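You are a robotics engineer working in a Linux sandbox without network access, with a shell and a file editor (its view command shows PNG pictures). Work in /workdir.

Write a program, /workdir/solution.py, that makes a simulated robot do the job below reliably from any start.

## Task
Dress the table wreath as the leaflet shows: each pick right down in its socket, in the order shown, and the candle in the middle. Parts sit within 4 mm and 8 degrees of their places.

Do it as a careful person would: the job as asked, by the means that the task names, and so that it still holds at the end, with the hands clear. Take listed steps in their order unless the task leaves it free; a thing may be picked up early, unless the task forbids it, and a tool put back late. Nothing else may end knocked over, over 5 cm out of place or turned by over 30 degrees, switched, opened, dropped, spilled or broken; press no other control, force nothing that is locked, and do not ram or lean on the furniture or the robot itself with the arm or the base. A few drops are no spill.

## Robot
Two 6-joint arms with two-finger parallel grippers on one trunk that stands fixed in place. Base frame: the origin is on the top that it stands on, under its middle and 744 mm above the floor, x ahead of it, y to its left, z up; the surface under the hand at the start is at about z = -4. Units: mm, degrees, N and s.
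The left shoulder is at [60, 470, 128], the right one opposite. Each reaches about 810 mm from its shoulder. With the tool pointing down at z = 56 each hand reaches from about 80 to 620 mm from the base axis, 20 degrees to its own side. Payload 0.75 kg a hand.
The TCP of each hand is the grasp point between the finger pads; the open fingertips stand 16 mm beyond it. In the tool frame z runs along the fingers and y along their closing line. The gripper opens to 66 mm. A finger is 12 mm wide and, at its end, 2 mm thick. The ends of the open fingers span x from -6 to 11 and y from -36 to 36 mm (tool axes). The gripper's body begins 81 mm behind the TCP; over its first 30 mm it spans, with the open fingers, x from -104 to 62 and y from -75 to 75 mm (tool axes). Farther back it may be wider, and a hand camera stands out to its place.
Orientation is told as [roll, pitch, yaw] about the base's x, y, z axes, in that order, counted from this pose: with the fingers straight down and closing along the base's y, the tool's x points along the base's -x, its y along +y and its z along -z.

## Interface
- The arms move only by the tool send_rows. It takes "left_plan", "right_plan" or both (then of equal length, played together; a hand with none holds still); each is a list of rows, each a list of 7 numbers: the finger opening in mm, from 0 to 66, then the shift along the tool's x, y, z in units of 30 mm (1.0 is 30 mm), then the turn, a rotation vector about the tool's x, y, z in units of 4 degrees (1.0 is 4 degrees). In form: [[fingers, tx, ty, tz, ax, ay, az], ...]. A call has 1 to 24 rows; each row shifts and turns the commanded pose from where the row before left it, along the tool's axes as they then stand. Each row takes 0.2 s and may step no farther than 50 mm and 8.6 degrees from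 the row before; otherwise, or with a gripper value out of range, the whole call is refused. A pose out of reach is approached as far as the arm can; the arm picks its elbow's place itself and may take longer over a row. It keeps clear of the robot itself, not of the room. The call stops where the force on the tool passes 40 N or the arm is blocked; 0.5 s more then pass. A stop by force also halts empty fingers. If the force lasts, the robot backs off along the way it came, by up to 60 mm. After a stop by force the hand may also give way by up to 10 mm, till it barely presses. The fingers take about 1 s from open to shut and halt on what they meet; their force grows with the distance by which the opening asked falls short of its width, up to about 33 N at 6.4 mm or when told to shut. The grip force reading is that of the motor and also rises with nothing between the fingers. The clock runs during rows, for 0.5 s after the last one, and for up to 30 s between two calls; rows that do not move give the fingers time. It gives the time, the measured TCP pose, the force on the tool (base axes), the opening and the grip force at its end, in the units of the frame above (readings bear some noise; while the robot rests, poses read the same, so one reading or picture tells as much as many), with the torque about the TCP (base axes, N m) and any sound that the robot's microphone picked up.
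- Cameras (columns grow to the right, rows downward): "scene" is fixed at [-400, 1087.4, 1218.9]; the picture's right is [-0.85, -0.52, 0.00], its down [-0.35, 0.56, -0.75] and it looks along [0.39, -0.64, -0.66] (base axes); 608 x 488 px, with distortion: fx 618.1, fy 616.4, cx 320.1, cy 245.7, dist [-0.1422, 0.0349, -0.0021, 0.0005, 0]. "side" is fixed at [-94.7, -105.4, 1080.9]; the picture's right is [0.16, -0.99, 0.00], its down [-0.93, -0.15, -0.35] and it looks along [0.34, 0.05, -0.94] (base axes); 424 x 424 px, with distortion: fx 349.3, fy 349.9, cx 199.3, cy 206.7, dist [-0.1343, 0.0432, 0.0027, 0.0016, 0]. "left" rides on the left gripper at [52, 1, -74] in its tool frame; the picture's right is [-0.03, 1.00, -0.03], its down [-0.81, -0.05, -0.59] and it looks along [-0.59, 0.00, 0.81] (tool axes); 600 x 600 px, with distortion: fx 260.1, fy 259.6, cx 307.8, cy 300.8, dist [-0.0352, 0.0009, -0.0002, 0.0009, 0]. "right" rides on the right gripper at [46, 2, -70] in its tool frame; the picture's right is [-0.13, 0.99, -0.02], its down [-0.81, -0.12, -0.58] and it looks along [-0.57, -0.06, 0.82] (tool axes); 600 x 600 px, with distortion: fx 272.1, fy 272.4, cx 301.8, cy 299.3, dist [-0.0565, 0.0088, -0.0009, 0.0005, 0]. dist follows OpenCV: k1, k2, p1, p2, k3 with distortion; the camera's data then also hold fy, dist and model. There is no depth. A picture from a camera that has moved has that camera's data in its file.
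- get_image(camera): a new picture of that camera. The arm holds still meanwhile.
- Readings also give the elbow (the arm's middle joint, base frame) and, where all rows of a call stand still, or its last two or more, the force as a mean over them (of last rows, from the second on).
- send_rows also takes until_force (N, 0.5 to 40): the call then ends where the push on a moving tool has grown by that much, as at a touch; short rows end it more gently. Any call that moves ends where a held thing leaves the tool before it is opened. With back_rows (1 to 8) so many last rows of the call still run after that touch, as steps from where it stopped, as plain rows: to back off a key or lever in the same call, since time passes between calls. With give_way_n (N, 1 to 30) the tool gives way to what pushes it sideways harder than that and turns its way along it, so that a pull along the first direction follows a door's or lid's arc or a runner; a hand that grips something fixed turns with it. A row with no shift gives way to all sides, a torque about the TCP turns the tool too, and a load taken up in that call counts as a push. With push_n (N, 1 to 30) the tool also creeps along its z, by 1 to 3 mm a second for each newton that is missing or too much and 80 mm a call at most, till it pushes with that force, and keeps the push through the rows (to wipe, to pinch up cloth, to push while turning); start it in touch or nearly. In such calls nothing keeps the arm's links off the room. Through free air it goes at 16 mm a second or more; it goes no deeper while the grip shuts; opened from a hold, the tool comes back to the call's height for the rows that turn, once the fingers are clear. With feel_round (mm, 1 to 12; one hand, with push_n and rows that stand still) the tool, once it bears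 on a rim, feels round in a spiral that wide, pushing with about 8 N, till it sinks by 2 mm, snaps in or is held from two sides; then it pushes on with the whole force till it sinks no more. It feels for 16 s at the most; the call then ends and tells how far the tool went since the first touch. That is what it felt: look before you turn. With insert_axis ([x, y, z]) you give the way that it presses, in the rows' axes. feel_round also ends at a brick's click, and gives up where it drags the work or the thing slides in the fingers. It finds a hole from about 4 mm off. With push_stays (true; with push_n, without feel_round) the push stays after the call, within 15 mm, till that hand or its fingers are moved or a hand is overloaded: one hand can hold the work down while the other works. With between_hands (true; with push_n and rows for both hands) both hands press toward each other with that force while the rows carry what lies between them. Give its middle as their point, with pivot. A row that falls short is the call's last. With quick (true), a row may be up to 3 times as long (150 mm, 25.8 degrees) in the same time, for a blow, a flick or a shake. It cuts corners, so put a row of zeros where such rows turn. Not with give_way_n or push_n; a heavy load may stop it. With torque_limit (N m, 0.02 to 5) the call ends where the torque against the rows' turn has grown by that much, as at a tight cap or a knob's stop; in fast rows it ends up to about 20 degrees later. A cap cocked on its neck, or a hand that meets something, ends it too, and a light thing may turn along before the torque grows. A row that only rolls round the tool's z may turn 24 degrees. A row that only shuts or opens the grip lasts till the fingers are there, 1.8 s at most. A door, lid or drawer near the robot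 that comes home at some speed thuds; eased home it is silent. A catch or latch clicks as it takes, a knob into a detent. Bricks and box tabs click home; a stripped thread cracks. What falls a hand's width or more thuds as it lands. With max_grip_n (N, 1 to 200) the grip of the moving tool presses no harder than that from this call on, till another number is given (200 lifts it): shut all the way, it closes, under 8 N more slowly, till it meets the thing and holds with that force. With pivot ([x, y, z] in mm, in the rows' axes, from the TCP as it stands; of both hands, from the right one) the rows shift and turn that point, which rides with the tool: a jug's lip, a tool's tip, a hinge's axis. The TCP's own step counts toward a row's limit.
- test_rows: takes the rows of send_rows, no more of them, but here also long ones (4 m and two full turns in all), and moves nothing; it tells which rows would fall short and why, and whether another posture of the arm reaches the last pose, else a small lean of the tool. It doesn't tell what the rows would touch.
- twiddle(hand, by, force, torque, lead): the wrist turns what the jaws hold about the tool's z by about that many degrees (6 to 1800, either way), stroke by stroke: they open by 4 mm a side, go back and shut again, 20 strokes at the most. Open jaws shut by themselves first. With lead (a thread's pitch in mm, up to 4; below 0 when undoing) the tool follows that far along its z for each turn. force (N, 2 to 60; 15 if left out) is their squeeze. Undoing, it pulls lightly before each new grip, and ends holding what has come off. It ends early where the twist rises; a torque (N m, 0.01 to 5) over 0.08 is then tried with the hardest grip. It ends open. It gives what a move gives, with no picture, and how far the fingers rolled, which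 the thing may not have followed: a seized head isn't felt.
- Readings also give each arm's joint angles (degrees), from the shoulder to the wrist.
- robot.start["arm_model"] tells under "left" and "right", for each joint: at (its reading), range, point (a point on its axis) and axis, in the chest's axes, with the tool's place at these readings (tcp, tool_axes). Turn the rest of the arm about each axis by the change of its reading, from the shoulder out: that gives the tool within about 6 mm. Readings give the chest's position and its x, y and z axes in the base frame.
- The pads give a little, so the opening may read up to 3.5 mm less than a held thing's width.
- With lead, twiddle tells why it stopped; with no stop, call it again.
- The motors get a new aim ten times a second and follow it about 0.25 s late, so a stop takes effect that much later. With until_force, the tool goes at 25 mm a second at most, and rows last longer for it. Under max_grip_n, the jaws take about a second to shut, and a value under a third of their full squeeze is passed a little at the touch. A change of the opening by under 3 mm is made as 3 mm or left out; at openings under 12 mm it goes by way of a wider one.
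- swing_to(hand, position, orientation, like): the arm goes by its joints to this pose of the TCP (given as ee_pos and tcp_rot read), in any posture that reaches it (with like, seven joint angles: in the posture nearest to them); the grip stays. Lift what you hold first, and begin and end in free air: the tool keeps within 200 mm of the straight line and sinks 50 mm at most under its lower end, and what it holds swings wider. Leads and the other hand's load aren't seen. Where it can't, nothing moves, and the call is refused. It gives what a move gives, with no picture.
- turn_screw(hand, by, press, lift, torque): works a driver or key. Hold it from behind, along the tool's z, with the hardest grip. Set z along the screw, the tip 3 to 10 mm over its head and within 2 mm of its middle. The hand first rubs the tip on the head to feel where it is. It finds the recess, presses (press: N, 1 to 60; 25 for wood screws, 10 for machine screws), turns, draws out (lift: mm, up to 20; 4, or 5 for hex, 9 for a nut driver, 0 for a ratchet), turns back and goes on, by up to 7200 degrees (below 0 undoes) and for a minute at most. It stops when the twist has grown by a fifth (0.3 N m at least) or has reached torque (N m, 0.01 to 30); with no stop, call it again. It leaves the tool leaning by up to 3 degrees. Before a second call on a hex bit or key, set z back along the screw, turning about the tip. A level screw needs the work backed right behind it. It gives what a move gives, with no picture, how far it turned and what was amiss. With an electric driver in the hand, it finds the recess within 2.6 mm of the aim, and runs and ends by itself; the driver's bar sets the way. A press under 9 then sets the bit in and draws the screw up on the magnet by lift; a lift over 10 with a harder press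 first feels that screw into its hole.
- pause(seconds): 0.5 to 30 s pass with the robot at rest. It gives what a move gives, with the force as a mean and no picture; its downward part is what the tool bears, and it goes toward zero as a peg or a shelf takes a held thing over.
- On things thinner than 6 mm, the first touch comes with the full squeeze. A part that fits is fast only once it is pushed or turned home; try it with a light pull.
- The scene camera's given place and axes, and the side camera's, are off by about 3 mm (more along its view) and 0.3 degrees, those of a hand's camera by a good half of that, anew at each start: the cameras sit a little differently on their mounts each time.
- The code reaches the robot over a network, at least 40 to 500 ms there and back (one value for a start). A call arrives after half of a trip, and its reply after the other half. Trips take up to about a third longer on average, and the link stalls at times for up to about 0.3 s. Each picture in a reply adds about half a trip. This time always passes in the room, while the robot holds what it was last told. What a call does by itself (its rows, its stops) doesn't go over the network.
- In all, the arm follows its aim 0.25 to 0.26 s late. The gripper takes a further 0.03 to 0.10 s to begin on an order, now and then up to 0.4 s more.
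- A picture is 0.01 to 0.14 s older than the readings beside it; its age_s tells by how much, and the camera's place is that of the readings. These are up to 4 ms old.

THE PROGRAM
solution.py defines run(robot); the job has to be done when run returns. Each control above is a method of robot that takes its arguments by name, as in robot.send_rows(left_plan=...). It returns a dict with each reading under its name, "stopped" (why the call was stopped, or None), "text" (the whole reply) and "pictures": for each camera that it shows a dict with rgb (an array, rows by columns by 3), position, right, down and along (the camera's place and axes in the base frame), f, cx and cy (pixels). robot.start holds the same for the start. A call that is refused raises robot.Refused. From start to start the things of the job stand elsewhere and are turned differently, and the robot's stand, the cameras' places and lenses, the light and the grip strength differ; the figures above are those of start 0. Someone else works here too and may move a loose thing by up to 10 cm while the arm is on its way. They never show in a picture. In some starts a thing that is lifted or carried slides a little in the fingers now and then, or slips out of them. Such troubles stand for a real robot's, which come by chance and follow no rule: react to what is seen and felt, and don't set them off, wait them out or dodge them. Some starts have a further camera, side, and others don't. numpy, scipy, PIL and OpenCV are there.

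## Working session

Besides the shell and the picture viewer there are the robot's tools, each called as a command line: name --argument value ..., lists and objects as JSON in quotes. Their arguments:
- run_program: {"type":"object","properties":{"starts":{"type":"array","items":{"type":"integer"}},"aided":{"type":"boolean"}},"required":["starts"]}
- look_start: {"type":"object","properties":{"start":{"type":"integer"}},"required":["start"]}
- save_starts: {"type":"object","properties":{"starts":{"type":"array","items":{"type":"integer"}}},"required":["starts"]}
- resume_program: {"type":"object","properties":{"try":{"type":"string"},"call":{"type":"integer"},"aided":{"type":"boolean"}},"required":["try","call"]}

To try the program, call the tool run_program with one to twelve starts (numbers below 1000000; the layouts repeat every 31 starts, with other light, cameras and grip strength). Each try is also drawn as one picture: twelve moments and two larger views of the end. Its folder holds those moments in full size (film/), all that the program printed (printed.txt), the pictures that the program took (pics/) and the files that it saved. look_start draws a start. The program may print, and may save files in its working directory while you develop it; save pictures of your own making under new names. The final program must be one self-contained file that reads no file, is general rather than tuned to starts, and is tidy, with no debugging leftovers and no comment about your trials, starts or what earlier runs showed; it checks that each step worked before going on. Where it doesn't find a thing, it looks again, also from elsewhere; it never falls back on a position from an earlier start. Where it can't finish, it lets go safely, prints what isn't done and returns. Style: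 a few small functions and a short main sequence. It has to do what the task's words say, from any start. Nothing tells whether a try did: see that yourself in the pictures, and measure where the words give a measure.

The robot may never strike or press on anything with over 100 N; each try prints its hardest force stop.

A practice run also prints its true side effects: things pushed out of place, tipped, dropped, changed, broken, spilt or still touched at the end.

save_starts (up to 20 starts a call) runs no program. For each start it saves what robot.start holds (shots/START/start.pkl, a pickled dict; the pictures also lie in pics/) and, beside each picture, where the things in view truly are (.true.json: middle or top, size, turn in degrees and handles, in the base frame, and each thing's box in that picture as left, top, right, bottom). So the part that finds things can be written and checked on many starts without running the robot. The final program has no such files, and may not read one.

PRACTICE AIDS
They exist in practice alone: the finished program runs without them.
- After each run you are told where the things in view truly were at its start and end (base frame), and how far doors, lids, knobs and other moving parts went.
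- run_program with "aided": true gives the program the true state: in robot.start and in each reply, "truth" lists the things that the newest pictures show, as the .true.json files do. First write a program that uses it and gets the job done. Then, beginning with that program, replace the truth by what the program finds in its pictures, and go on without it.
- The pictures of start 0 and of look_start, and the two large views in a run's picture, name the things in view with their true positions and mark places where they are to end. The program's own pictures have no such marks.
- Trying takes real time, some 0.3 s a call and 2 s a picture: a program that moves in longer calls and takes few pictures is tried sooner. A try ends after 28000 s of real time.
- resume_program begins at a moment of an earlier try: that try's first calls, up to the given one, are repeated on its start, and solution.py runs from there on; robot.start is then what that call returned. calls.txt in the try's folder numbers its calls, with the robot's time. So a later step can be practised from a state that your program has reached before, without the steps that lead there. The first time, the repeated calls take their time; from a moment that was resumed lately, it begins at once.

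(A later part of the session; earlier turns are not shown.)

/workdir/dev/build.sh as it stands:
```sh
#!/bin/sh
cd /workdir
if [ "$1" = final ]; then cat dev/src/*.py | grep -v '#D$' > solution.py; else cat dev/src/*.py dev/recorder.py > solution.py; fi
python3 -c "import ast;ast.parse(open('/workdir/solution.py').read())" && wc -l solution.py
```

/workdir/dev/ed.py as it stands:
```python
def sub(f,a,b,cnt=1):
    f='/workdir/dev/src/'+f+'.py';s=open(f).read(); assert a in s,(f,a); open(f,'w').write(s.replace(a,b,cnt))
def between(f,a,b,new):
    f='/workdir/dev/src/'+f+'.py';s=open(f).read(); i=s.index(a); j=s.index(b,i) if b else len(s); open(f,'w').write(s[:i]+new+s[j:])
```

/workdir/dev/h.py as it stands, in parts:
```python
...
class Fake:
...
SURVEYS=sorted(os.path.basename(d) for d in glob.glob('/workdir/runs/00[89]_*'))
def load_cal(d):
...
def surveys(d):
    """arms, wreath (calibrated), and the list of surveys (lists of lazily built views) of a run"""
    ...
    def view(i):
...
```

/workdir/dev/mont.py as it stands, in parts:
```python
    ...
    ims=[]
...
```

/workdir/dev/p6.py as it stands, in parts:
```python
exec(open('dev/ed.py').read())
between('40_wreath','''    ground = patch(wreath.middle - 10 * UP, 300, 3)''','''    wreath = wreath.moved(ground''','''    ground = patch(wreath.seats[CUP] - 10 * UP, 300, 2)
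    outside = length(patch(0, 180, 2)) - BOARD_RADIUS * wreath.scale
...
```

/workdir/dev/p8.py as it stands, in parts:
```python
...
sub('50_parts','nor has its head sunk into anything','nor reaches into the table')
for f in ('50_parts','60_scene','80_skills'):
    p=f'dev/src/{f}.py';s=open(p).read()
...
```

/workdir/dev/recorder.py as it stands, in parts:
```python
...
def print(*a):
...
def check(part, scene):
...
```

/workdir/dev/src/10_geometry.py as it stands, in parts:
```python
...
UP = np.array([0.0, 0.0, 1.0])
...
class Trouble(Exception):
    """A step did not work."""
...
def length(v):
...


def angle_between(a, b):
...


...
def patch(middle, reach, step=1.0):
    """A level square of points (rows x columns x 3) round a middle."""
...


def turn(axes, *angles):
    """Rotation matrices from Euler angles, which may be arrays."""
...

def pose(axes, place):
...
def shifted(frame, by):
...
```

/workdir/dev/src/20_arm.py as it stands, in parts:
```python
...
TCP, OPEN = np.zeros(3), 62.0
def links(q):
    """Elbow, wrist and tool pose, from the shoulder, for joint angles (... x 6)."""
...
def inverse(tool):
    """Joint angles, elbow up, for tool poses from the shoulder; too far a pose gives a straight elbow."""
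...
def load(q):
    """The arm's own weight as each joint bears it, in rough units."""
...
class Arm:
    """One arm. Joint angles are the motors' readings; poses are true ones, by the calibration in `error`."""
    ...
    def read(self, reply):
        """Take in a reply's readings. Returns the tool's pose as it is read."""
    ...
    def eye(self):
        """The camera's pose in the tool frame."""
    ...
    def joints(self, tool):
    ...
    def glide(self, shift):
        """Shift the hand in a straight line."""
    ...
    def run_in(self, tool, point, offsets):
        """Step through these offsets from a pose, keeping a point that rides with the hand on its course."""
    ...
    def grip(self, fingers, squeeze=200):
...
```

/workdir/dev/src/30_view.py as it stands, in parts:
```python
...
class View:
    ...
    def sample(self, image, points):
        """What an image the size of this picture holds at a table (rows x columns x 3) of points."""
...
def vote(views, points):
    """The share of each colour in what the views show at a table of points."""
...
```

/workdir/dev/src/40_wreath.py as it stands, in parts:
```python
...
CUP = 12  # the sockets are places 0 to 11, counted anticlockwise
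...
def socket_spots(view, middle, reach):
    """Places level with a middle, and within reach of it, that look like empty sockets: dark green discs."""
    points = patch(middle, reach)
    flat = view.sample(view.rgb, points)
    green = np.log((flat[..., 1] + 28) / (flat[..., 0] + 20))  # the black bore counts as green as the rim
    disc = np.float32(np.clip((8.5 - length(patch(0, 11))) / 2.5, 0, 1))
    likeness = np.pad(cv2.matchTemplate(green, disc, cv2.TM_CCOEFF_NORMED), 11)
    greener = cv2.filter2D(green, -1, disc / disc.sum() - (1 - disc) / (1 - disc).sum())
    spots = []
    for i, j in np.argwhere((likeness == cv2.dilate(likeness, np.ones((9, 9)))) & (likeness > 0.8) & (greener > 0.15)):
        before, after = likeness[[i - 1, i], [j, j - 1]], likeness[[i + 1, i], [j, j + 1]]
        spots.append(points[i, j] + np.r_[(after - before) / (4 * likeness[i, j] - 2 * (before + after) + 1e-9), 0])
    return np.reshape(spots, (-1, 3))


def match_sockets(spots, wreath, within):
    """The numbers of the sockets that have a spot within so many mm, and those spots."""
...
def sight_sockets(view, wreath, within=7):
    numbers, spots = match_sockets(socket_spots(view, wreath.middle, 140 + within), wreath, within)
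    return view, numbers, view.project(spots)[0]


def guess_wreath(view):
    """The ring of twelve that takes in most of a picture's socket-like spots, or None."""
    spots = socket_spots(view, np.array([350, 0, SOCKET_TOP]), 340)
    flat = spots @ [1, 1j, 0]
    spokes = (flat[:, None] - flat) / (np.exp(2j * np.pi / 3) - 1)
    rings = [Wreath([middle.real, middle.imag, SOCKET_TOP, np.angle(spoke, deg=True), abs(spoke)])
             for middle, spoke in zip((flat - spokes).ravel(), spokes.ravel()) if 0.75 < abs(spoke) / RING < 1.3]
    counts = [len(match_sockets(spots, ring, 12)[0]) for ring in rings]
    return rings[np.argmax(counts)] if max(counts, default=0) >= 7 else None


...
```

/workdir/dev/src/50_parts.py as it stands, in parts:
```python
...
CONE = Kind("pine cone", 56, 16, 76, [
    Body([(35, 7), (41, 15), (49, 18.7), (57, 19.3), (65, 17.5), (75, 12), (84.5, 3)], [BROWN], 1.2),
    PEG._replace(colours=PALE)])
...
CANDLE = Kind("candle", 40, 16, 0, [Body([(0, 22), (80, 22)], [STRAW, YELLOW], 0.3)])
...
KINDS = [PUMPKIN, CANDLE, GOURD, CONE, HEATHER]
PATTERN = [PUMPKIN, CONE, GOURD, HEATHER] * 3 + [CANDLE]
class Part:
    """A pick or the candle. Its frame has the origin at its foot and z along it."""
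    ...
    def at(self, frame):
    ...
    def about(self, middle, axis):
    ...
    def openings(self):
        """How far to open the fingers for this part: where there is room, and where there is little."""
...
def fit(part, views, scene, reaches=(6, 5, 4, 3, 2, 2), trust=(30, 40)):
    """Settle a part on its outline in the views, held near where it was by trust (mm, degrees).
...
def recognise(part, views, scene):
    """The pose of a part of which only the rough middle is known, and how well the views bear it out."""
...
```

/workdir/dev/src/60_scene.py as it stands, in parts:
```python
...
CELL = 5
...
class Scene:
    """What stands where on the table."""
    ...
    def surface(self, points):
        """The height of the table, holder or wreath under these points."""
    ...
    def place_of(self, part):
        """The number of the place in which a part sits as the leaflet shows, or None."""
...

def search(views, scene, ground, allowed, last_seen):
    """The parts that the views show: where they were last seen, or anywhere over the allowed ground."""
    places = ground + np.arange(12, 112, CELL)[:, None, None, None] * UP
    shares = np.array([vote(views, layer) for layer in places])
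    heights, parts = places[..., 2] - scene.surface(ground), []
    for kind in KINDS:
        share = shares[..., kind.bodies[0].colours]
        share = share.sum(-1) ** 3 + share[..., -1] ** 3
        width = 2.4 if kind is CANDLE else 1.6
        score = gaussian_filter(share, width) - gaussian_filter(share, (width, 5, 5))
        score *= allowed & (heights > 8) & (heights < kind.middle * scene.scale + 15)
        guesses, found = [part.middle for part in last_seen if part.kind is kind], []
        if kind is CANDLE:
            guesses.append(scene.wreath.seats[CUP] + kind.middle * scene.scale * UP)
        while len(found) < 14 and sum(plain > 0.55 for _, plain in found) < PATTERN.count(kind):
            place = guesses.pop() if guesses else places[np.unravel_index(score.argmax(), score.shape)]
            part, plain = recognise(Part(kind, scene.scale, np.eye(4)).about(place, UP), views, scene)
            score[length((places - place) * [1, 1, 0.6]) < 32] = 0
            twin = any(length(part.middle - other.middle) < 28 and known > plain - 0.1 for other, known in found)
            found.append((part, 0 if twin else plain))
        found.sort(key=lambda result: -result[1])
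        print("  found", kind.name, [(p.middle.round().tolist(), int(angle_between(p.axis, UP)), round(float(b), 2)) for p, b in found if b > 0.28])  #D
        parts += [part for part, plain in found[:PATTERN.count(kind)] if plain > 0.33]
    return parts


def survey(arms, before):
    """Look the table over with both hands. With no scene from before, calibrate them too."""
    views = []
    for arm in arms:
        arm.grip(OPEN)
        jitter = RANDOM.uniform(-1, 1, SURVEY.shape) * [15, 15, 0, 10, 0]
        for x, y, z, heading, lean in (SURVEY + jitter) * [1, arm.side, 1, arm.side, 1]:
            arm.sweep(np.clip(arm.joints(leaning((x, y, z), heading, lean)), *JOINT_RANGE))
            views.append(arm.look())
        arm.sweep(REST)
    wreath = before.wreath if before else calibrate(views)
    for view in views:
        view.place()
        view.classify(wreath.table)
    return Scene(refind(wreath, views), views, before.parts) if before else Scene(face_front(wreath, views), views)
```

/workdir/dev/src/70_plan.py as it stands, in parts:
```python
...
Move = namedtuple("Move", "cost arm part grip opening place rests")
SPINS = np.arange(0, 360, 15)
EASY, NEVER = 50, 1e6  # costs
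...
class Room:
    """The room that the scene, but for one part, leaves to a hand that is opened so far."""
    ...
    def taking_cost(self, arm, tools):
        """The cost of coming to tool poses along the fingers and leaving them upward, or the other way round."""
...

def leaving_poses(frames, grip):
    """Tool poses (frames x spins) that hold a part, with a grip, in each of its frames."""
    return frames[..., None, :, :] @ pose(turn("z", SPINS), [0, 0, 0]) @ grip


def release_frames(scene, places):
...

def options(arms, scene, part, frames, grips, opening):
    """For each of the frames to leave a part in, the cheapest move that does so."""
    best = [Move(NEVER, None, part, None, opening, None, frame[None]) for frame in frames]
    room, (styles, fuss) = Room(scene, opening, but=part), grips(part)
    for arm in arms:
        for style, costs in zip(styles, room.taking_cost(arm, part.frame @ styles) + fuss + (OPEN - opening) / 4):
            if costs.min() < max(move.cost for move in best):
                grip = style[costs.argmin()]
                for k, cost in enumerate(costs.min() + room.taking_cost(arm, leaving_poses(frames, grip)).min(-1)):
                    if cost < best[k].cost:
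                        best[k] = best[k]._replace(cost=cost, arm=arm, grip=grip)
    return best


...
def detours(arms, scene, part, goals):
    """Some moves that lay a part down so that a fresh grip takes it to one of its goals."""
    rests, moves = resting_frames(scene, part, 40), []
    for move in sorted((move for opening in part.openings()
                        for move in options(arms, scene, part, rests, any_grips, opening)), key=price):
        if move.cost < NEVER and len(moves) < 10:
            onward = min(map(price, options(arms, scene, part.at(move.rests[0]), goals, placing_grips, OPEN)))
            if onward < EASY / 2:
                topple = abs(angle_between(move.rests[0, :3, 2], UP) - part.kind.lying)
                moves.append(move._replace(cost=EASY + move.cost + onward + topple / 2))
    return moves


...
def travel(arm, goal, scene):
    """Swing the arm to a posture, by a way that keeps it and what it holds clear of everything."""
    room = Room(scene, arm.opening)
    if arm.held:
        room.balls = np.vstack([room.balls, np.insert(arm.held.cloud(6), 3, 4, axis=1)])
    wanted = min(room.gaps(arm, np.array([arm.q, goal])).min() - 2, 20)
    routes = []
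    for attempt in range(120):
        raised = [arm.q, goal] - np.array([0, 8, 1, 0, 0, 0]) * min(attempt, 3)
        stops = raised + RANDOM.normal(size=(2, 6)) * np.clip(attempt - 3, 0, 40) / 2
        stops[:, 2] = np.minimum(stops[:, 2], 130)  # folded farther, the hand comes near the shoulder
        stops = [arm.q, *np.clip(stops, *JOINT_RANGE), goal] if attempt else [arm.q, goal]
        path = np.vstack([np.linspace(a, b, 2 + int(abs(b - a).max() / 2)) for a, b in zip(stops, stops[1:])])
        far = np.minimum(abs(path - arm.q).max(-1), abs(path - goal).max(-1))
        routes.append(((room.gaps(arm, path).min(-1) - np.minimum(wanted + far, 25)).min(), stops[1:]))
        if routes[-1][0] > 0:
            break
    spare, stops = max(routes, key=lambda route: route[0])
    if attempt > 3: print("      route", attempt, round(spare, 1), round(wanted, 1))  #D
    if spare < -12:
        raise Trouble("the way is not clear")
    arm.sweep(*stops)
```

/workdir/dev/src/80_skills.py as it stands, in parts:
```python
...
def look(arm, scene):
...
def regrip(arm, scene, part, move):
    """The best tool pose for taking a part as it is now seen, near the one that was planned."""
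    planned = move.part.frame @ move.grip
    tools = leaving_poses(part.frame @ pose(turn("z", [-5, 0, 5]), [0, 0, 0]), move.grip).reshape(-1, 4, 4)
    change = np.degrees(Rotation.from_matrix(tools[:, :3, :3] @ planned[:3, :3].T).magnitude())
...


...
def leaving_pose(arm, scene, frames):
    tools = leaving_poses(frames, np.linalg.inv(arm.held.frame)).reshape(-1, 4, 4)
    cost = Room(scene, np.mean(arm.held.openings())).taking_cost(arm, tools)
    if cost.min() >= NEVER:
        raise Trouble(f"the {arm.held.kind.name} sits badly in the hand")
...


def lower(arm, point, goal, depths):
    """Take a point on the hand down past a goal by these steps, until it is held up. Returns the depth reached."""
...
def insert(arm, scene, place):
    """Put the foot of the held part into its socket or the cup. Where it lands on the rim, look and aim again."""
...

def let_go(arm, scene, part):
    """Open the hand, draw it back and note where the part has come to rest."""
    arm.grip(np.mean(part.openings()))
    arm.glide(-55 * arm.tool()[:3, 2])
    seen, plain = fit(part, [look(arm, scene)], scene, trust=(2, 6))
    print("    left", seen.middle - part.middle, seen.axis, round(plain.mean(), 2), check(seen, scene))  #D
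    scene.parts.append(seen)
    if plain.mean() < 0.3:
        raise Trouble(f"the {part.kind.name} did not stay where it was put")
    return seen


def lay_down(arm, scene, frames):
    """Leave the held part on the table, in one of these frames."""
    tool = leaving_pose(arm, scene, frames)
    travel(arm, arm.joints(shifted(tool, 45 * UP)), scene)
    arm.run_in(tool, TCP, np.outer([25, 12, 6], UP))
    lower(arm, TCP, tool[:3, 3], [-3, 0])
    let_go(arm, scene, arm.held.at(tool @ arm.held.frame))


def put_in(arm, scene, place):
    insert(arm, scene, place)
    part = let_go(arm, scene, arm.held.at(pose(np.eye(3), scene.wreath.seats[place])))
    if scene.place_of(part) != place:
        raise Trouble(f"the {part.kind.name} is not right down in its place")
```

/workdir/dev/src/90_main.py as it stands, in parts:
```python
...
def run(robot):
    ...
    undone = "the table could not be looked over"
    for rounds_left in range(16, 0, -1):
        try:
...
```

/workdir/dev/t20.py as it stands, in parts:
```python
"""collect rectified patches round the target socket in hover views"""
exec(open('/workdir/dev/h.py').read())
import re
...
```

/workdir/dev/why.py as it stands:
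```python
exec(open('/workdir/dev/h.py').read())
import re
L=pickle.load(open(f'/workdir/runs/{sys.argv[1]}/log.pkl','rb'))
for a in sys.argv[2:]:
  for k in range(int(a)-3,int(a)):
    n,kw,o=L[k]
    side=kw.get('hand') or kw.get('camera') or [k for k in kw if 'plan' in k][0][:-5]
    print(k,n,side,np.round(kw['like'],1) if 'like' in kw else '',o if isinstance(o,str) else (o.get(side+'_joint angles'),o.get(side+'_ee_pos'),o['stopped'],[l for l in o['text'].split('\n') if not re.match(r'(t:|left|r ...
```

```bash
cd /workdir; cat > /tmp/g3.py <<'E'
exec(open('/workdir/dev/h.py').read())
runs=SURVEYS+sorted(os.path.basename(d) for d in glob.glob('/workdir/runs/01[6789]_*'))
seen=set()
runs=[r for r in runs if not (r.split('_')[1] in seen or seen.add(r.split('_')[1]))]
for d in runs[int(sys.argv[1])::2]:
    try:
        if d.startswith('01'): arms,W,S,view=surveys(d);views=[view(i) for i in range(22)]
        else: arms,views,tr,W=load_cal(d)
    except Exception as e: print(d,e);continue
    s=d
    for a in arms:
        rows=[];cnt=[]
        for v in views:
            if v.arm is not a: continue
            c=0
            for p in W.sockets:
                pts=patch(p,14)
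                if v.sample(v.clear,pts).min()<.9 or length(p-v.eye)>420: continue
                flat=v.sample(v.rgb,pts);green = np.log((flat[..., 1] + 28) / (flat[..., 0] + 20))
                disc = np.float32(np.clip((8.5 - length(patch(0, 11))) / 2.5, 0, 1))
                l=cv2.matchTemplate(green, disc, cv2.TM_CCOEFF_NORMED);g=cv2.matchTemplate(green,disc / disc.sum() - (1 - disc) / (1 - disc).sum(),cv2.TM_CCORR)
                rows.append([l.max(),g.ravel()[l.argmax()]]);c+=rows[-1][0]>.8 and rows[-1][1]>.12
            cnt.append(int(c))
        rows=np.array(rows);s+=f' | {np.percentile(rows[:,0],[10,50])} {np.percentile(rows[:,1],[10,50])} {sorted(cnt)[::-1][:5]}'
    print(s,flush=True)
E
python3 /tmp/g3.py 0 > /tmp/old.txt & python3 /tmp/g3.py 1 > /tmp/new.txt; wait; cat /tmp/old.txt /tmp/new.txt | grep -v grain
```

```text
008_start0 | [0.87 0.92] [0.22 0.26] [10, 9, 9, 5, 4] | [0.9  0.94] [0.23 0.26] [11, 8, 8, 6, 5]
008_start2 | [0.88 0.92] [0.22 0.3 ] [9, 9, 6, 5, 5] | [0.88 0.94] [0.25 0.29] [9, 9, 9, 7, 6]
009_start12 | [0.9  0.95] [0.3  0.34] [8, 7, 6, 4, 2] | [0.93 0.97] [0.28 0.31] [9, 8, 7, 6, 4]
009_start20 | [0.91 0.94] [0.25 0.31] [11, 10, 8, 5, 3] | [0.89 0.95] [0.2  0.27] [11, 11, 10, 7, 4]
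009_start27 | [0.89 0.93] [0.21 0.24] [11, 10, 9, 6, 3] | [0.88 0.93] [0.17 0.2 ] [10, 9, 7, 4, 4]
009_start7 | [0.91 0.94] [0.26 0.28] [8, 8, 5, 5, 4] | [0.88 0.93] [0.23 0.27] [11, 10, 10, 6, 4]
018_start32 | [0.84 0.9 ] [0.17 0.26] [10, 9, 9, 6, 3] | [0.84 0.91] [0.19 0.27] [10, 10, 10, 7, 4]
018_start38 | [0.87 0.91] [0.23 0.28] [9, 9, 6, 5, 5] | [0.87 0.92] [0.2  0.27] [10, 8, 7, 6, 4]
019_start31 | [0.89 0.93] [0.29 0.32] [10, 9, 8, 5, 5] | [0.91 0.95] [0.29 0.33] [10, 10, 7, 7, 4]
019_start4 | [0.87 0.92] [0.2  0.24] [10, 9, 9, 4, 4] | [0.89 0.94] [0.22 0.27] [11, 10, 8, 8, 5]
019_start82 | [0.9  0.95] [0.29 0.33] [10, 9, 8, 5, 4] | [0.93 0.97] [0.26 0.29] [9, 7, 6, 5, 3]
008_start1 | [0.79 0.89] [0.13 0.2 ] [10, 9, 8, 5, 3] | [0.86 0.91] [0.23 0.28] [12, 11, 9, 7, 5]
008_start3 | [0.87 0.93] [0.19 0.25] [10, 10, 9, 4, 3] | [0.84 0.92] [0.2  0.25] [11, 10, 9, 7, 5]
009_start15 | [0.92 0.96] [0.26 0.28] [9, 8, 8, 8, 4] | [0.89 0.94] [0.2  0.25] [10, 10, 9, 4, 3]
009_start23 | [0.85 0.91] [0.23 0.28] [10, 9, 8, 6, 4] | [0.86 0.92] [0.23 0.28] [9, 9, 9, 6, 3]
009_start5 | [0.9  0.94] [0.25 0.28] [10, 10, 9, 5, 4] | [0.88 0.93] [0.21 0.26] [11, 10, 10, 4, 4]
009_start8 | [0.89 0.95] [0.2  0.24] [9, 7, 6, 5, 5] | [0.88 0.94] [0.2  0.25] [8, 7, 6, 6, 4]
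018_start36 | [0.89 0.94] [0.25 0.29] [11, 9, 8, 6, 4] | [0.89 0.95] [0.29 0.34] [11, 8, 8, 5, 4]
018_start51 | [0.9  0.95] [0.24 0.29] [10, 9, 8, 5, 3] | [0.92 0.96] [0.23 0.27] [10, 9, 8, 6, 4]
019_start34 | [0.89 0.94] [0.26 0.3 ] [9, 9, 9, 5, 3] | [0.85 0.91] [0.18 0.25] [9, 9, 5, 5, 4]
019_start43 | [0.9  0.94] [0.25 0.29] [10, 7, 6, 3, 3] | [0.89 0.95] [0.22 0.27] [9, 9, 9, 8, 4]
```

```bash
cd /workdir; cat > /tmp/e.py <<'E'
exec(open('/workdir/dev/ed.py').read())
sub('40_wreath','(likeness > 0.8) & (greener > 0.15)','(likeness > 0.8) & (greener > 0.11)')
sub('40_wreath','default=0) >= 7','default=0) >= 6')
E
python3 /tmp/e.py
grep -vE "step" runs/019_start43/out.txt | cut -c1-220 | sed -n 1,62p; echo ======; grep -vE "step" runs/019_start27/out.txt | cut -c1-220 | grep -E "found pine|TROUBLE"; echo =====;  grep -vE "step" runs/019_start15/out.txt | cut -c1-220 | grep -B8 -A12 "^TROUBLE 591"; python3 dev/why.py 019_start4 559
```

```text
grain -95.740074
  found pumpkin [([384.0, -376.0, 50.0], 4, 0.88), ([200.0, 153.0, 47.0], 1, 0.87), ([398.0, 190.0, 51.0], 1, 0.85)]
  found candle [([364.0, -445.0, 40.0], 0, 0.78), ([392.0, -52.0, 79.0], 3, 0.28)]
  found gourd [([465.0, -382.0, 51.0], 2, 0.72), ([289.0, 182.0, 46.0], 20, 0.68), ([247.0, -321.0, 47.0], 3, 0.49)]
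  found pine cone [([185.0, -252.0, 20.0], 81, 0.76), ([379.0, 274.0, 64.0], 5, 0.53), ([459.0, 292.0, 64.0], 3, 0.51)]
  found heather [([534.0, 150.0, 17.0], 76, 0.71), ([473.0, -292.0, 84.0], 4, 0.7), ([397.0, -288.0, 84.0], 6, 0.62)]
  costs [[4.8, 5.3, 4.7], [1.7, 1.8, 1.4], [5.0, 2.6, 2.2]]
MOVE pumpkin left -> 8 lean 33 cost 1 call 75
    close [-41.5  -0.7  39.8] [ 0.8  0.1 -0.5] 0.05 truth [-18.4 -73.2 -66.2] tilt 145 mine 122
TROUBLE 81 the pumpkin is not where it was
Trouble: the pumpkin is not where it was.
  found pumpkin [([384.0, -376.0, 50.0], 3, 0.89), ([124.0, 70.0, 18.0], 145, 0.86), ([398.0, 190.0, 51.0], 3, 0.85)]
  found candle [([364.0, -444.0, 40.0], 0, 0.78)]
  found gourd [([247.0, -322.0, 47.0], 1, 0.72), ([464.0, -382.0, 51.0], 1, 0.68), ([289.0, 182.0, 46.0], 21, 0.63)]
  found pine cone [([185.0, -252.0, 19.0], 81, 0.76), ([379.0, 274.0, 63.0], 3, 0.54), ([459.0, 292.0, 65.0], 13, 0.53), ([191.0, -254.0, 50.0], 47, 0.34), ([485.0, 300.0, 15.0], 28, 0.32)]
  found heather [([534.0, 150.0, 18.0], 76, 0.7), ([472.0, -292.0, 84.0], 3, 0.67), ([395.0, -288.0, 86.0], 4, 0.62)]
  costs [[5.9, 6.4, 5.9], [999.0, 999.0, 999.0], [6.0, 3.3, 2.9]]
MOVE pumpkin left -> 8 lean 33 cost 3 call 154
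    close [-0.  -0.9  0. ] [-0.1 -0.1  1. ] 0.73 truth [ 1.3 -0.5  0.5] tilt 0 mine 6
    at [ 0.3 -0.3  0.1] 0.72
    gripped 41.52688453459297
      held [-0.1  0.5  0.3] [21.4  3.3 43.8] moved [-5.1  1.9  3.6] 0.67 truth [ 1.3  2.4 -0.8] tilt 8 mine 10 pic49
      follow [2] [-0.4  0.2  0. ] 0.0 [0.]
      held [0.  0.5 0.7] [21.8  2.6 44.2] moved [ 0.4 -0.7  0.4] 0.62 truth [1.2 2.2 0.6] tilt 2 mine 1 pic50
      held [0.1 0.4 0.7] [21.8  2.8 44.1] moved [ 0.4 -0.4  0.3] 0.64 truth [1.8 1.6 1.1] tilt 1 mine 1 pic51
    left [ 0.8 -1.3  0.2] [-0.  -0.1  1. ] 0.74 truth [ 0.3  0.4 -1. ] tilt 3 mine 4
  costs [[5.9, 6.4], [999.0, 999.0]]
MOVE pumpkin right -> 0 lean 27 cost 6 call 196
    close [-1.1 -0.2  0.5] [0.  0.1 1. ] 0.7 truth [-1.5  2.3  1. ] tilt 0 mine 5
    at [ 0.3  0.4 -0.1] 0.5
    gripped 43.00668442892145
      held [-1.   0.9  7.9] [16.2  1.  53.4] moved [-6.4  0.1  5.1] 0.72 truth [-5.1  1.8  2.2] tilt 9 mine 10 pic56
      follow [ 0  2 11] [ 0.8 -0.6  0. ] 0.18 [0.2 0.6 0.1]
      held [-0.8  0.9  7.5] [16.5  0.7 53. ] moved [ 0.3 -0.2 -0.4] 0.62 truth [-3.3  2.3  2.4] tilt 1 mine 1 pic57
      held [-0.6  0.9  7.5] [14.   0.7 53.9] moved [-2.2 -0.3  0.5] 0.67 truth [-2.8  2.5  2.6] tilt 4 mine 4 pic58
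    left [-0.1 -0.3 -0.6] [ 0. -0.  1.] 0.8 truth [-0.4  1.  -0.2] tilt 0 mine 3
  costs [[999.0]]
MOVE pumpkin right -> None lean 121 cost 69 call 241
      route 21 4.4 20
      route 23 2.0 9.0
    close [ 0.  -1.3  1.9] [-0.3 -0.5 -0.8] 0.84 truth [ 1.   2.9 -3.1] tilt 145 mine 145
    at [-1.5 -0.1  2.2] 0.84
    gripped 42.17429698836169
      route 21 2.0 14.8
    left [-0.4 -0.2 -0.5] [0.6 0.7 0.3] 0.13 truth [ -1.8 -10.9  -3.1] tilt 64 mine 72
TROUBLE 272 the pumpkin did not stay where it was put
Trouble: the pumpkin did not stay where it was put.
  found pumpkin [([384.0, -171.0, 69.0], 2, 0.85), ([294.0, 12.0, 69.0], 4, 0.82), ([392.0, -51.0, 40.0], 8, 0.33)]
  found candle [([364.0, -445.0, 41.0], 0, 0.82)]
  found gourd [([247.0, -322.0, 47.0], 2, 0.72), ([464.0, -382.0, 50.0], 1, 0.69), ([289.0, 181.0, 46.0], 21, 0.65)]
  found pine cone [([185.0, -252.0, 20.0], 81, 0.75), ([379.0, 274.0, 64.0], 3, 0.54), ([458.0, 292.0, 66.0], 11, 0.5)]
  found heather [([532.0, 150.0, 19.0], 79, 0.72), ([471.0, -293.0, 86.0], 2, 0.66), ([397.0, -288.0, 84.0], 6, 0.61)]
TROUBLE 348 no loose pumpkin is seen
Trouble: no loose pumpkin is seen.
  found pumpkin [([384.0, -171.0, 68.0], 3, 0.85), ([150.0, -94.0, 23.0], 65, 0.84), ([294.0, 12.0, 69.0], 4, 0.82)]
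  found candle [([364.0, -445.0, 40.0], 0, 0.88)]
  found gourd [([247.0, -322.0, 47.0], 2, 0.74), ([464.0, -382.0, 51.0], 1, 0.71), ([289.0, 182.0, 46.0], 21, 0.64)]
  found pine cone [([185.0, -252.0, 20.0], 81, 0.75), ([379.0, 274.0, 64.0], 4, 0.57), ([459.0, 292.0, 64.0], 4, 0.5)]
  found heather [([533.0, 150.0, 18.0], 79, 0.72), ([472.0, -292.0, 85.0], 3, 0.7), ([396.0, -288.0, 86.0], 6, 0.59)]
  costs [[4.0]]
MOVE pumpkin right -> 4 lean 46 cost 4 call 418
    close [-0.5 -1.  -0.2] [0.9 0.3 0.4] 0.77 truth [ 1.5  3.5 -0.9] tilt 64 mine 66
======
  found pine cone [([241.0, -266.0, 40.0], 69, 0.68), ([296.0, 355.0, 55.0], 10, 0.56), ([331.0, 240.0, 53.0], 16, 0.31), ([436.0, -271.0, 32.0], 65, 0.28)]
TROUBLE 506 no loose pine cone is seen
  found pine cone [([232.0, -13.0, 73.0], 2, 0.63), ([392.0, 106.0, 71.0], 2, 0.5), ([331.0, 243.0, 52.0], 9, 0.44)]
TROUBLE 606 the wreath is not where it was
  found pine cone [([232.0, -13.0, 73.0], 1, 0.62), ([392.0, 106.0, 72.0], 2, 0.48), ([405.0, 414.0, 8.0], 117, 0.42)]
TROUBLE 946 the heather did not stay where it was put
  found pine cone [([231.0, -13.0, 73.0], 2, 0.62), ([411.0, -93.0, 72.0], 4, 0.56), ([392.0, 107.0, 73.0], 3, 0.48), ([107.0, 233.0, 8.0], 78, 0.28)]
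  found pine cone [([232.0, -13.0, 73.0], 1, 0.66), ([411.0, -93.0, 72.0], 4, 0.57), ([392.0, 106.0, 72.0], 2, 0.51)]
=====
      route 18 2.0 20
    left [ 2.4 -4.6 -0.1] [-0.8 -0.6  0.2] 0.73 truth [ 1.9  0.1 -3.7] tilt 80 mine 81
  costs [[7.2]]
MOVE pine cone right -> 5 lean 46 cost 7 call 567
    close [ 1.1  0.1 -3.1] [-0.8 -0.6  0.2] 0.72 truth [ 1.1 -0.3 -0.3] tilt 80 mine 79
    at [-0.4  0.3  0.3] 0.77
    gripped 36.978270896144906
      held [0.4 0.6 1.6] [42.5  0.8 43.8] moved [0.6 0.5 1.3] 0.8 truth [0.6 0.6 0.9] tilt 32 mine 31 pic102
TROUBLE 591 the pine cone sits badly in the hand
Trouble: the pine cone sits badly in the hand.
    left [-0. -0.  0.] [-0.4 -0.7  0.6] 0.04 truth [  1.4 -30.8  -2.7] tilt 118 mine 53
TROUBLE 604 the pine cone did not stay where it was put
Trouble: the pine cone did not stay where it was put.
  found pumpkin [([327.0, -68.0, 68.0], 3, 0.79), ([429.0, 107.0, 68.0], 2, 0.78), ([226.0, 108.0, 68.0], 2, 0.74)]
  found candle [([329.0, 49.0, 62.0], 0, 0.6)]
  found gourd [([328.0, 166.0, 69.0], 2, 0.73), ([226.0, -8.0, 68.0], 1, 0.72), ([428.0, -11.0, 69.0], 1, 0.68)]
  found pine cone [([386.0, -52.0, 80.0], 4, 0.66), ([345.0, -440.0, 17.0], 119, 0.61), ([210.0, 50.0, 81.0], 5, 0.61)]
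  found heather [([542.0, -275.0, 19.0], 78, 0.69), ([459.0, 287.0, 18.0], 78, 0.66), ([378.0, -181.0, 83.0], 4, 0.59)]
  costs [[999.0]]
MOVE pine cone right -> None lean 115 cost 62 call 679
    close [0.2 1.  1.3] [-0.7 -0.5 -0.5] 0.74 truth [ 1.8  1.1 -0.1] tilt 118 mine 120
556 get_image right  (None, None, None, [])
557 send_rows right  ([43.0, -19.2, 0.0, 64.4, -5.5, 79.7, -41.6], [316.8, -256.4, 529.1], None, [])
558 send_rows right  ([35.3, -46.6, 0.0, 83.9, -19.3, 87.9, -7.7], [228.2, -431.7, 507.5], None, [])
```

```bash
cd /workdir; cat dev/why.py; cat dev/t16.py; python3 - <<'E'
import pickle
L=pickle.load(open('/workdir/runs/019_start4/log.pkl','rb'))
for k in (557,558): print(L[k][2]['text'][:900]);print(len(L[k][1]['right_plan']))
print(L[555][2]['right_joint angles'])
E
grep -vE "step" runs/019_start4/out.txt | cut -c1-200 | grep -B6 -A3 "^TROUBLE 559"
```

```text
exec(open('/workdir/dev/h.py').read())
import re
L=pickle.load(open(f'/workdir/runs/{sys.argv[1]}/log.pkl','rb'))
for a in sys.argv[2:]:
  for k in range(int(a)-3,int(a)):
    n,kw,o=L[k]
    side=kw.get('hand') or kw.get('camera') or [k for k in kw if 'plan' in k][0][:-5]
    print(k,n,side,np.round(kw['like'],1) if 'like' in kw else '',o if isinstance(o,str) else (o.get(side+'_joint angles'),o.get(side+'_ee_pos'),o['stopped'],[l for l in o['text'].split('\n') if not re.match(r'(t:|left|right|chest|taken)',l)]))
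"""search benchmark: RUN:i,j ..."""
exec(open('/workdir/dev/h.py').read())
import builtins
V='-v' in sys.argv
if not V: print=lambda *a:None
for a in sys.argv[1:]:
    if a=='-v': continue
    d,_,ix=a.partition(':');arms,W,S,view=surveys(d)
    for s in ([S[int(i)] for i in ix.split(',')] if ix else S):
        vs=[view(i) for i in range(s,s+22)];tr=truth_of(vs);t0=time.time();sc=Scene(W,vs);out=f'{d} {s} t{time.time()-t0:.0f} n{len(sc.parts)} placed {sum(sc.place_of(p) is not None for p in sc.parts)}'
        if tr:
          M=to_mine(tr,W);left=list(sc.parts)
          for t in tr:
            k=KN.get(t['name'].split()[0]);c=carry(M,np.array([t['centre']]))[0]
            if k is None: continue
            m=[p for p in left if p.kind is k and length(p.foot+p.axis*p.scale*HALF[k.name[:2]]-c)<12]
            if m: left.remove(m[0])
            else: out+=f' MISS {k.name} {c.round()} {t["tilt"]}'
          for p in left: out+=f' FALSE {p.kind.name} {p.middle.round()} {angle_between(p.axis,UP):.0f}'
        builtins.print(out,flush=True)
t: 727.0
left_ee_pos: [258.0, 469.9, 286.4]
left_tcp_rot: [0.0, -9.7, 0.1]
left_contact_force: [1.4, 0.7, -1.9]
left_torque: [-0.09, -0.15, -0.03]
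left_opening: 56.1
left_finger_force: 0.1
left_joint angles: [0.1, -35.5, 0.0, 110.7, 0.0, 95.1, 0.1]
left_elbow: [-65.9, 470.0, 407.1]
right_ee_pos: [316.8, -256.4, 529.1]
right_tcp_rot: [-46.4, -34.7, 98.0]
right_contact_force: [3.6, 3.1, 7.5]
right_torque: [0.12, -0.06, 0.03]
right_opening: 55.9
right_finger_force: 0.0
right_joint angles: [43.0, -19.2, 0.0, 64.4, -5.5, 79.7, -41.6]
right_elbow: [29.0, -499.0, 431.1]
right joints allow a turn about the tool's z of: [210.0, -130.0]
chest position: [0.1, -0.1, 128.0]
chest axes: [[1.0, 0.0, 0.0], [0.0, 1.0, 0.0], [0.0, 0.0, 1.0]]
24
t: 729.6
left_ee_pos: [258.0, 469.9, 286.4]
left_tcp_rot: [0.0, -9.7, 0.1]
left_contact_force: [0.7, -0.6, -2.5]
left_torque: [-0.05, -0.19, -0.01]
left_opening: 56.1
left_finger_force: 0.2
left_joint angles: [0.1, -35.5, 0.0, 110.7, 0.0, 95.1, 0.1]
left_elbow: [-65.9, 470.0, 407.1]
right_ee_pos: [228.2, -431.7, 507.5]
right_tcp_rot: [-29.5, -51.4, 48.0]
right_contact_force: [1.2, 0.8, 5.5]
right_torque: [0.03, -0.02, 0.04]
right_opening: 55.9
right_finger_force: 0.1
right_joint angles: [35.3, -46.6, 0.0, 83.9, -19.3, 87.9, -7.7]
right_elbow: [-83.8, -572.2, 377.9]
right hand out of reach, approached as far as the arm can: row 9 (row 9: the arm can't take that pose from this posture; short by 22.0 mm and 5.0 degrees)
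right joints allow a turn about the tool's z of: [200.0, -190.0]
chest position: [0.1, -0.1, 128.0]
chest axes: [[1.0, 0.0, 0.0], [0.0, 1.0, 0.0], [0.0, 0.0, 1.0]]
23
[80.1, 43.2, 0.0, 53.0, 8.3, 71.0, -86.3]
    gripped 38.58267464931756
      route 31 7.2 20
    left [-0.5 -2.4 -0.5] [ 1.  -0.1  0.3] 0.78 truth [-2.1 -0.5 -2.8] tilt 76 mine 75
  costs [[6.3]]
MOVE pine cone left -> 1 lean 46 cost 6 call 557
      route 20 1.1 20
TROUBLE 559 the arm fell short
Trouble: the arm fell short.
  found pumpkin [([400.0, -43.0, 63.0], 1, 0.82), ([243.0, -161.0, 63.0], 0, 0.81), ([219.0, 35.0, 63.0], 0, 0.78)]
  found candle [([287.0, -57.0, 58.0], 0, 0.64)]
```

```bash
cd /workdir; cat > /tmp/g4.py <<'E'
exec(open('/workdir/dev/h.py').read())
L=pickle.load(open('/workdir/runs/019_start4/log.pkl','rb'))
a=Arm(Fake(L[0][2]),'right');a.read(L[557][2]);T=links(a.q)[2]
for r in L[558][1]['right_plan']:
    T=T@pose(Rotation.from_rotvec(np.multiply(r[4:],4),degrees=True).as_matrix(),np.multiply(r[1:4],30));print(inverse(T),T[:3,3])
print(L[0][2]['arm_model']['right']['range'])
E
python3 /tmp/g4.py | sed -n '5,12p;24p'; python3 dev/t16.py -v 019_start43:2 | cut -c1-250
```

```text
[ 32.4  -35.94  76.9   -9.38  83.33 -24.03] [213.04  96.9  393.61]
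[ 31.14 -39.28  79.4  -10.87  84.18 -20.  ] [200.58  77.41 389.12]
[ 31.37 -42.63  81.9  -13.59  85.25 -15.08] [187.25  59.38 383.67]
[ 39.46 -45.94  84.4  -22.69  88.    -5.63] [173.19  42.85 377.28]
[ 167.66  -47.77   86.9  -130.77  156.17   15.5 ] [158.58  27.85 369.99]
[-172.28  -46.97   89.4   174.39  165.07  -20.58] [143.58  14.38 361.83]
[-171.    -46.08   91.9   156.06  167.39  -33.15] [128.35   2.43 352.83]
[-171.95  -45.18   94.39  140.12  169.31  -44.88] [113.04  -8.01 343.03]
[[-175.0, 175.0], [-104.0, 70.0], [0.0, 0.0], [2.0, 178.0], [-175.0, 175.0], [-105.0, 126.0], [-175.0, 175.0]]
  found pumpkin [([384.0, -171.0, 69.0], 3, 0.85), ([150.0, -94.0, 23.0], 65, 0.85), ([294.0, 12.0, 69.0], 4, 0.82)]
  found candle [([364.0, -445.0, 41.0], 0, 0.82)]
  found gourd [([464.0, -382.0, 50.0], 2, 0.72), ([289.0, 181.0, 46.0], 22, 0.65), ([247.0, -321.0, 47.0], 2, 0.5)]
  found pine cone [([185.0, -252.0, 19.0], 81, 0.74), ([379.0, 274.0, 64.0], 6, 0.53), ([458.0, 292.0, 66.0], 14, 0.5), ([480.0, 297.0, 25.0], 17, 0.29)]
  found heather [([532.0, 150.0, 18.0], 80, 0.7), ([471.0, -293.0, 86.0], 2, 0.66), ([397.0, -288.0, 84.0], 6, 0.61)]
019_start43 64 t30 n13 placed 2
```

```bash
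cd /workdir; cat > /tmp/e.py <<'E'
exec(open('/workdir/dev/ed.py').read())
sub('70_plan','''def leaving_poses(frames, grip):
    """Tool poses (frames x spins) that hold a part, with a grip, in each of its frames."""
    return frames[..., None, :, :] @ pose(turn("z", SPINS), [0, 0, 0]) @ grip
''','''def leaving_poses(frames, grip, spins=SPINS):
    """Tool poses (frames x spins) that hold a part, with a grip, in each of its frames."""
    return frames[..., None, :, :] @ pose(turn("z", spins), [0, 0, 0]) @ grip
''')
sub('70_plan','SPINS = np.arange(0, 360, 15)','SPINS, FINE_SPINS = np.arange(0, 360, 15), np.arange(0, 360, 5)')
sub('80_skills','leaving_poses(part.frame @ pose(turn("z", [-5, 0, 5]), [0, 0, 0]), move.grip).reshape(-1, 4, 4)','leaving_poses(part.frame, move.grip, FINE_SPINS)')
between('60_scene','def search(','def survey(','''def distinct(found, least):
    """Of pairs of a part and its plainness, the parts that are at least so plain: the plainest first, each once."""
    parts = []
    for part, plain in sorted(found, key=lambda result: -result[1]):
        if plain > least and all(length(part.middle - other.middle) > 28 for other in parts):
            parts.append(part)
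    return parts


def search(views, scene, ground, allowed, last_seen):
    """The parts that the views show: where they were last seen, or anywhere over the allowed ground."""
    places = ground + np.arange(12, 112, CELL)[:, None, None, None] * UP
    shares = np.array([vote(views, layer) for layer in places])
    heights, parts = places[..., 2] - scene.surface(ground), []
    for kind in KINDS:
        share = shares[..., kind.bodies[0].colours]
        share = share.sum(-1) ** 3 + share[..., -1] ** 3
        width = 2.4 if kind is CANDLE else 1.6
        score = gaussian_filter(share, width) - gaussian_filter(share, (width, 5, 5))
        score *= allowed & (heights > 8) & (heights < kind.middle * scene.scale + 15)
        model = Part(kind, scene.scale, pose(np.eye(3), scene.wreath.seats[CUP]))
        guesses = [part for part in last_seen if part.kind is kind] + [model] * (kind is CANDLE)
        found = [recognise(guess, views, scene) for guess in guesses]
        while len(found) < 16 and len(distinct(found, 0.55)) < PATTERN.count(kind):
            place = places[np.unravel_index(score.argmax(), score.shape)]
            found.append(recognise(model.about(place, UP), views, scene))
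            score[length((places - place) * [1, 1, 0.6]) < 32] = 0
        print("  found", kind.name, [(p.middle.round().tolist(), int(angle_between(p.axis, UP)), round(float(b), 2)) for p, b in found if p in distinct(found, 0.25)])  #D
        parts += distinct(found, 0.28)[:PATTERN.count(kind)]
    return parts


''')
E
python3 /tmp/e.py; grep -n "def survey" -B4 dev/src/60_scene.py
cat > /tmp/g5.py <<'E'
exec(open('/workdir/dev/h.py').read())
arms,W,S,view=surveys('019_start15');print(S)
s=[s for s in S if s>102][0]
vs=[view(i) for i in range(s,s+22)];sc=Scene(W,vs)
GL,D=pickle.load(open('/workdir/runs/019_start15/dbg.pkl','rb'));D={x[0]:x for x in D}
v=view(102);held=Part(CONE,sc.scale,np.linalg.inv(v.tool)@D[102][3]);print(held.middle,held.foot)
for op in (62,np.mean(held.openings())):
  c=Room(sc,op).taking_cost(arms[1],leaving_poses(release_frames(sc,[5]),np.linalg.inv(held.frame),np.arange(0,360,2)))[0];print(np.nonzero(c<NEVER)[0]*2,c[c<NEVER])
E
python3 /tmp/g5.py | cut -c1-200
```

```text
135-        parts += distinct(found, 0.28)[:PATTERN.count(kind)]
136-    return parts
137-
138-
139:def survey(arms, before):
[0, 104, 167]
  found pumpkin [([327.0, -68.0, 68.0], 2, 0.79), ([429.0, 107.0, 68.0], 2, 0.78), ([226.0, 108.0, 68.0], 0, 0.74)]
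  found candle [([328.0, 49.0, 62.0], 0, 0.6)]
  found gourd [([428.0, -11.0, 68.0], 1, 0.69), ([328.0, 167.0, 69.0], 5, 0.69), ([226.0, -9.0, 68.0], 2, 0.69)]
  found pine cone [([386.0, -51.0, 80.0], 3, 0.66), ([209.0, 51.0, 82.0], 3, 0.53), ([345.0, -440.0, 17.0], 119, 0.61), ([380.0, -69.0, 105.0], 104, 0.26)]
  found heather [([379.0, -181.0, 82.0], 6, 0.58), ([459.0, 287.0, 18.0], 78, 0.66), ([542.0, -275.0, 19.0], 79, 0.69)]
[0.38 0.58 1.58] [42.5   0.75 43.84]
[ 78  80  82 122 124 126 128 130 132] [5.37 4.88 4.97 4.27 3.58 3.38 3.46 3.8  4.61]
[ 78  80  82 122 124 126 128 130 132] [4.67 4.14 4.21 3.72 3.07 2.91 3.03 3.43 4.26]
```

```bash
cd /workdir; cat > /tmp/e.py <<'E'
exec(open('/workdir/dev/ed.py').read())
sub('70_plan','''        far = np.minimum(abs(path - arm.q).max(-1), abs(path - goal).max(-1))
        routes.append(((room.gaps(arm, path).min(-1) - np.minimum(wanted + far, 25)).min(), stops[1:]))
''','''        far = np.minimum(abs(path - arm.q).max(-1), abs(path - goal).max(-1))
        outreach = length(links(path)[1][:, :2]) - 20  # rows can't take the wrist over the shoulder
        gaps = np.minimum(room.gaps(arm, path).min(-1), outreach)
        routes.append(((gaps - np.minimum(wanted + far, 25)).min(), stops[1:]))
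''')
sub('70_plan','''def options(arms''','''def toppling(part, frames):
    """The cost of letting a part go in frames, other than those in which it stands or lies by itself."""
    tilt = angle_between(frames[..., :3, 2], UP)
    return np.minimum(tilt, abs(tilt - part.kind.lying)) / 2


def options(arms''')
sub('70_plan','''                topple = abs(angle_between(move.rests[0, :3, 2], UP) - part.kind.lying)
                moves.append(move._replace(cost=EASY + move.cost + onward + topple / 2))
''','''                moves.append(move._replace(cost=EASY + move.cost + onward + toppling(part, move.rests[0])))
''')
sub('80_skills','''    tools = leaving_poses(frames, np.linalg.inv(arm.held.frame)).reshape(-1, 4, 4)
    cost = Room(scene, np.mean(arm.held.openings())).taking_cost(arm, tools)
''','''    """The best tool pose for leaving the held part in one of these frames."""
    tools = leaving_poses(frames, np.linalg.inv(arm.held.frame), FINE_SPINS).reshape(-1, 4, 4)
    cost = Room(scene, np.mean(arm.held.openings())).taking_cost(arm, tools)
    cost += toppling(arm.held, tools @ arm.held.frame)
''')
between('80_skills','def let_go(',None,'''def let_go(arm, scene, part):
    """Open the hand, draw it back and note where the part has come to rest. Returns it, and how plain that is."""
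    arm.grip(np.mean(part.openings()))
    arm.glide(-55 * arm.tool()[:3, 2])
    seen, plain = fit(part, [look(arm, scene)], scene, trust=(2, 6))
    print("    left", seen.middle - part.middle, seen.axis, round(plain.mean(), 2), check(seen, scene))  #D
    scene.parts.append(seen)
    return seen, plain.mean()


def lay_down(arm, scene, frames):
    """Leave the held part on the table, in one of these frames."""
    tool = leaving_pose(arm, scene, frames)
    travel(arm, arm.joints(shifted(tool, 45 * UP)), scene)
    arm.run_in(tool, TCP, np.outer([25, 12, 6], UP))
    lower(arm, TCP, tool[:3, 3], [-3, 0])
    let_go(arm, scene, arm.held.at(tool @ arm.held.frame))


def put_in(arm, scene, place):
    """Leave the held part in a socket or the cup, and check that it sits there."""
    insert(arm, scene, place)
    part, plain = let_go(arm, scene, arm.held.at(pose(np.eye(3), scene.wreath.seats[place])))
    if plain < 0.3 or scene.place_of(part) != place:
        raise Trouble(f"the {part.kind.name} is not right down in its place")
''')
sub('40_wreath','''    numbers, spots = match_sockets(socket_spots(view, wreath.middle, 140 + within), wreath, within)
    if len(numbers) == 0:
        raise Trouble("the wreath is not where it was")
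    weights''','''    spots = socket_spots(view, wreath.middle, 140 + within)
    if len(spots) == 0:
        return wreath
    numbers, spots = match_sockets(spots, wreath, within)
    if len(numbers) == 0:
        raise Trouble("the wreath is not where it was")
    weights''')
sub('90_main','range(16, 0, -1)','range(24, 0, -1)')
E
python3 /tmp/e.py; dev/build.sh
```

```text
1250 solution.py
```

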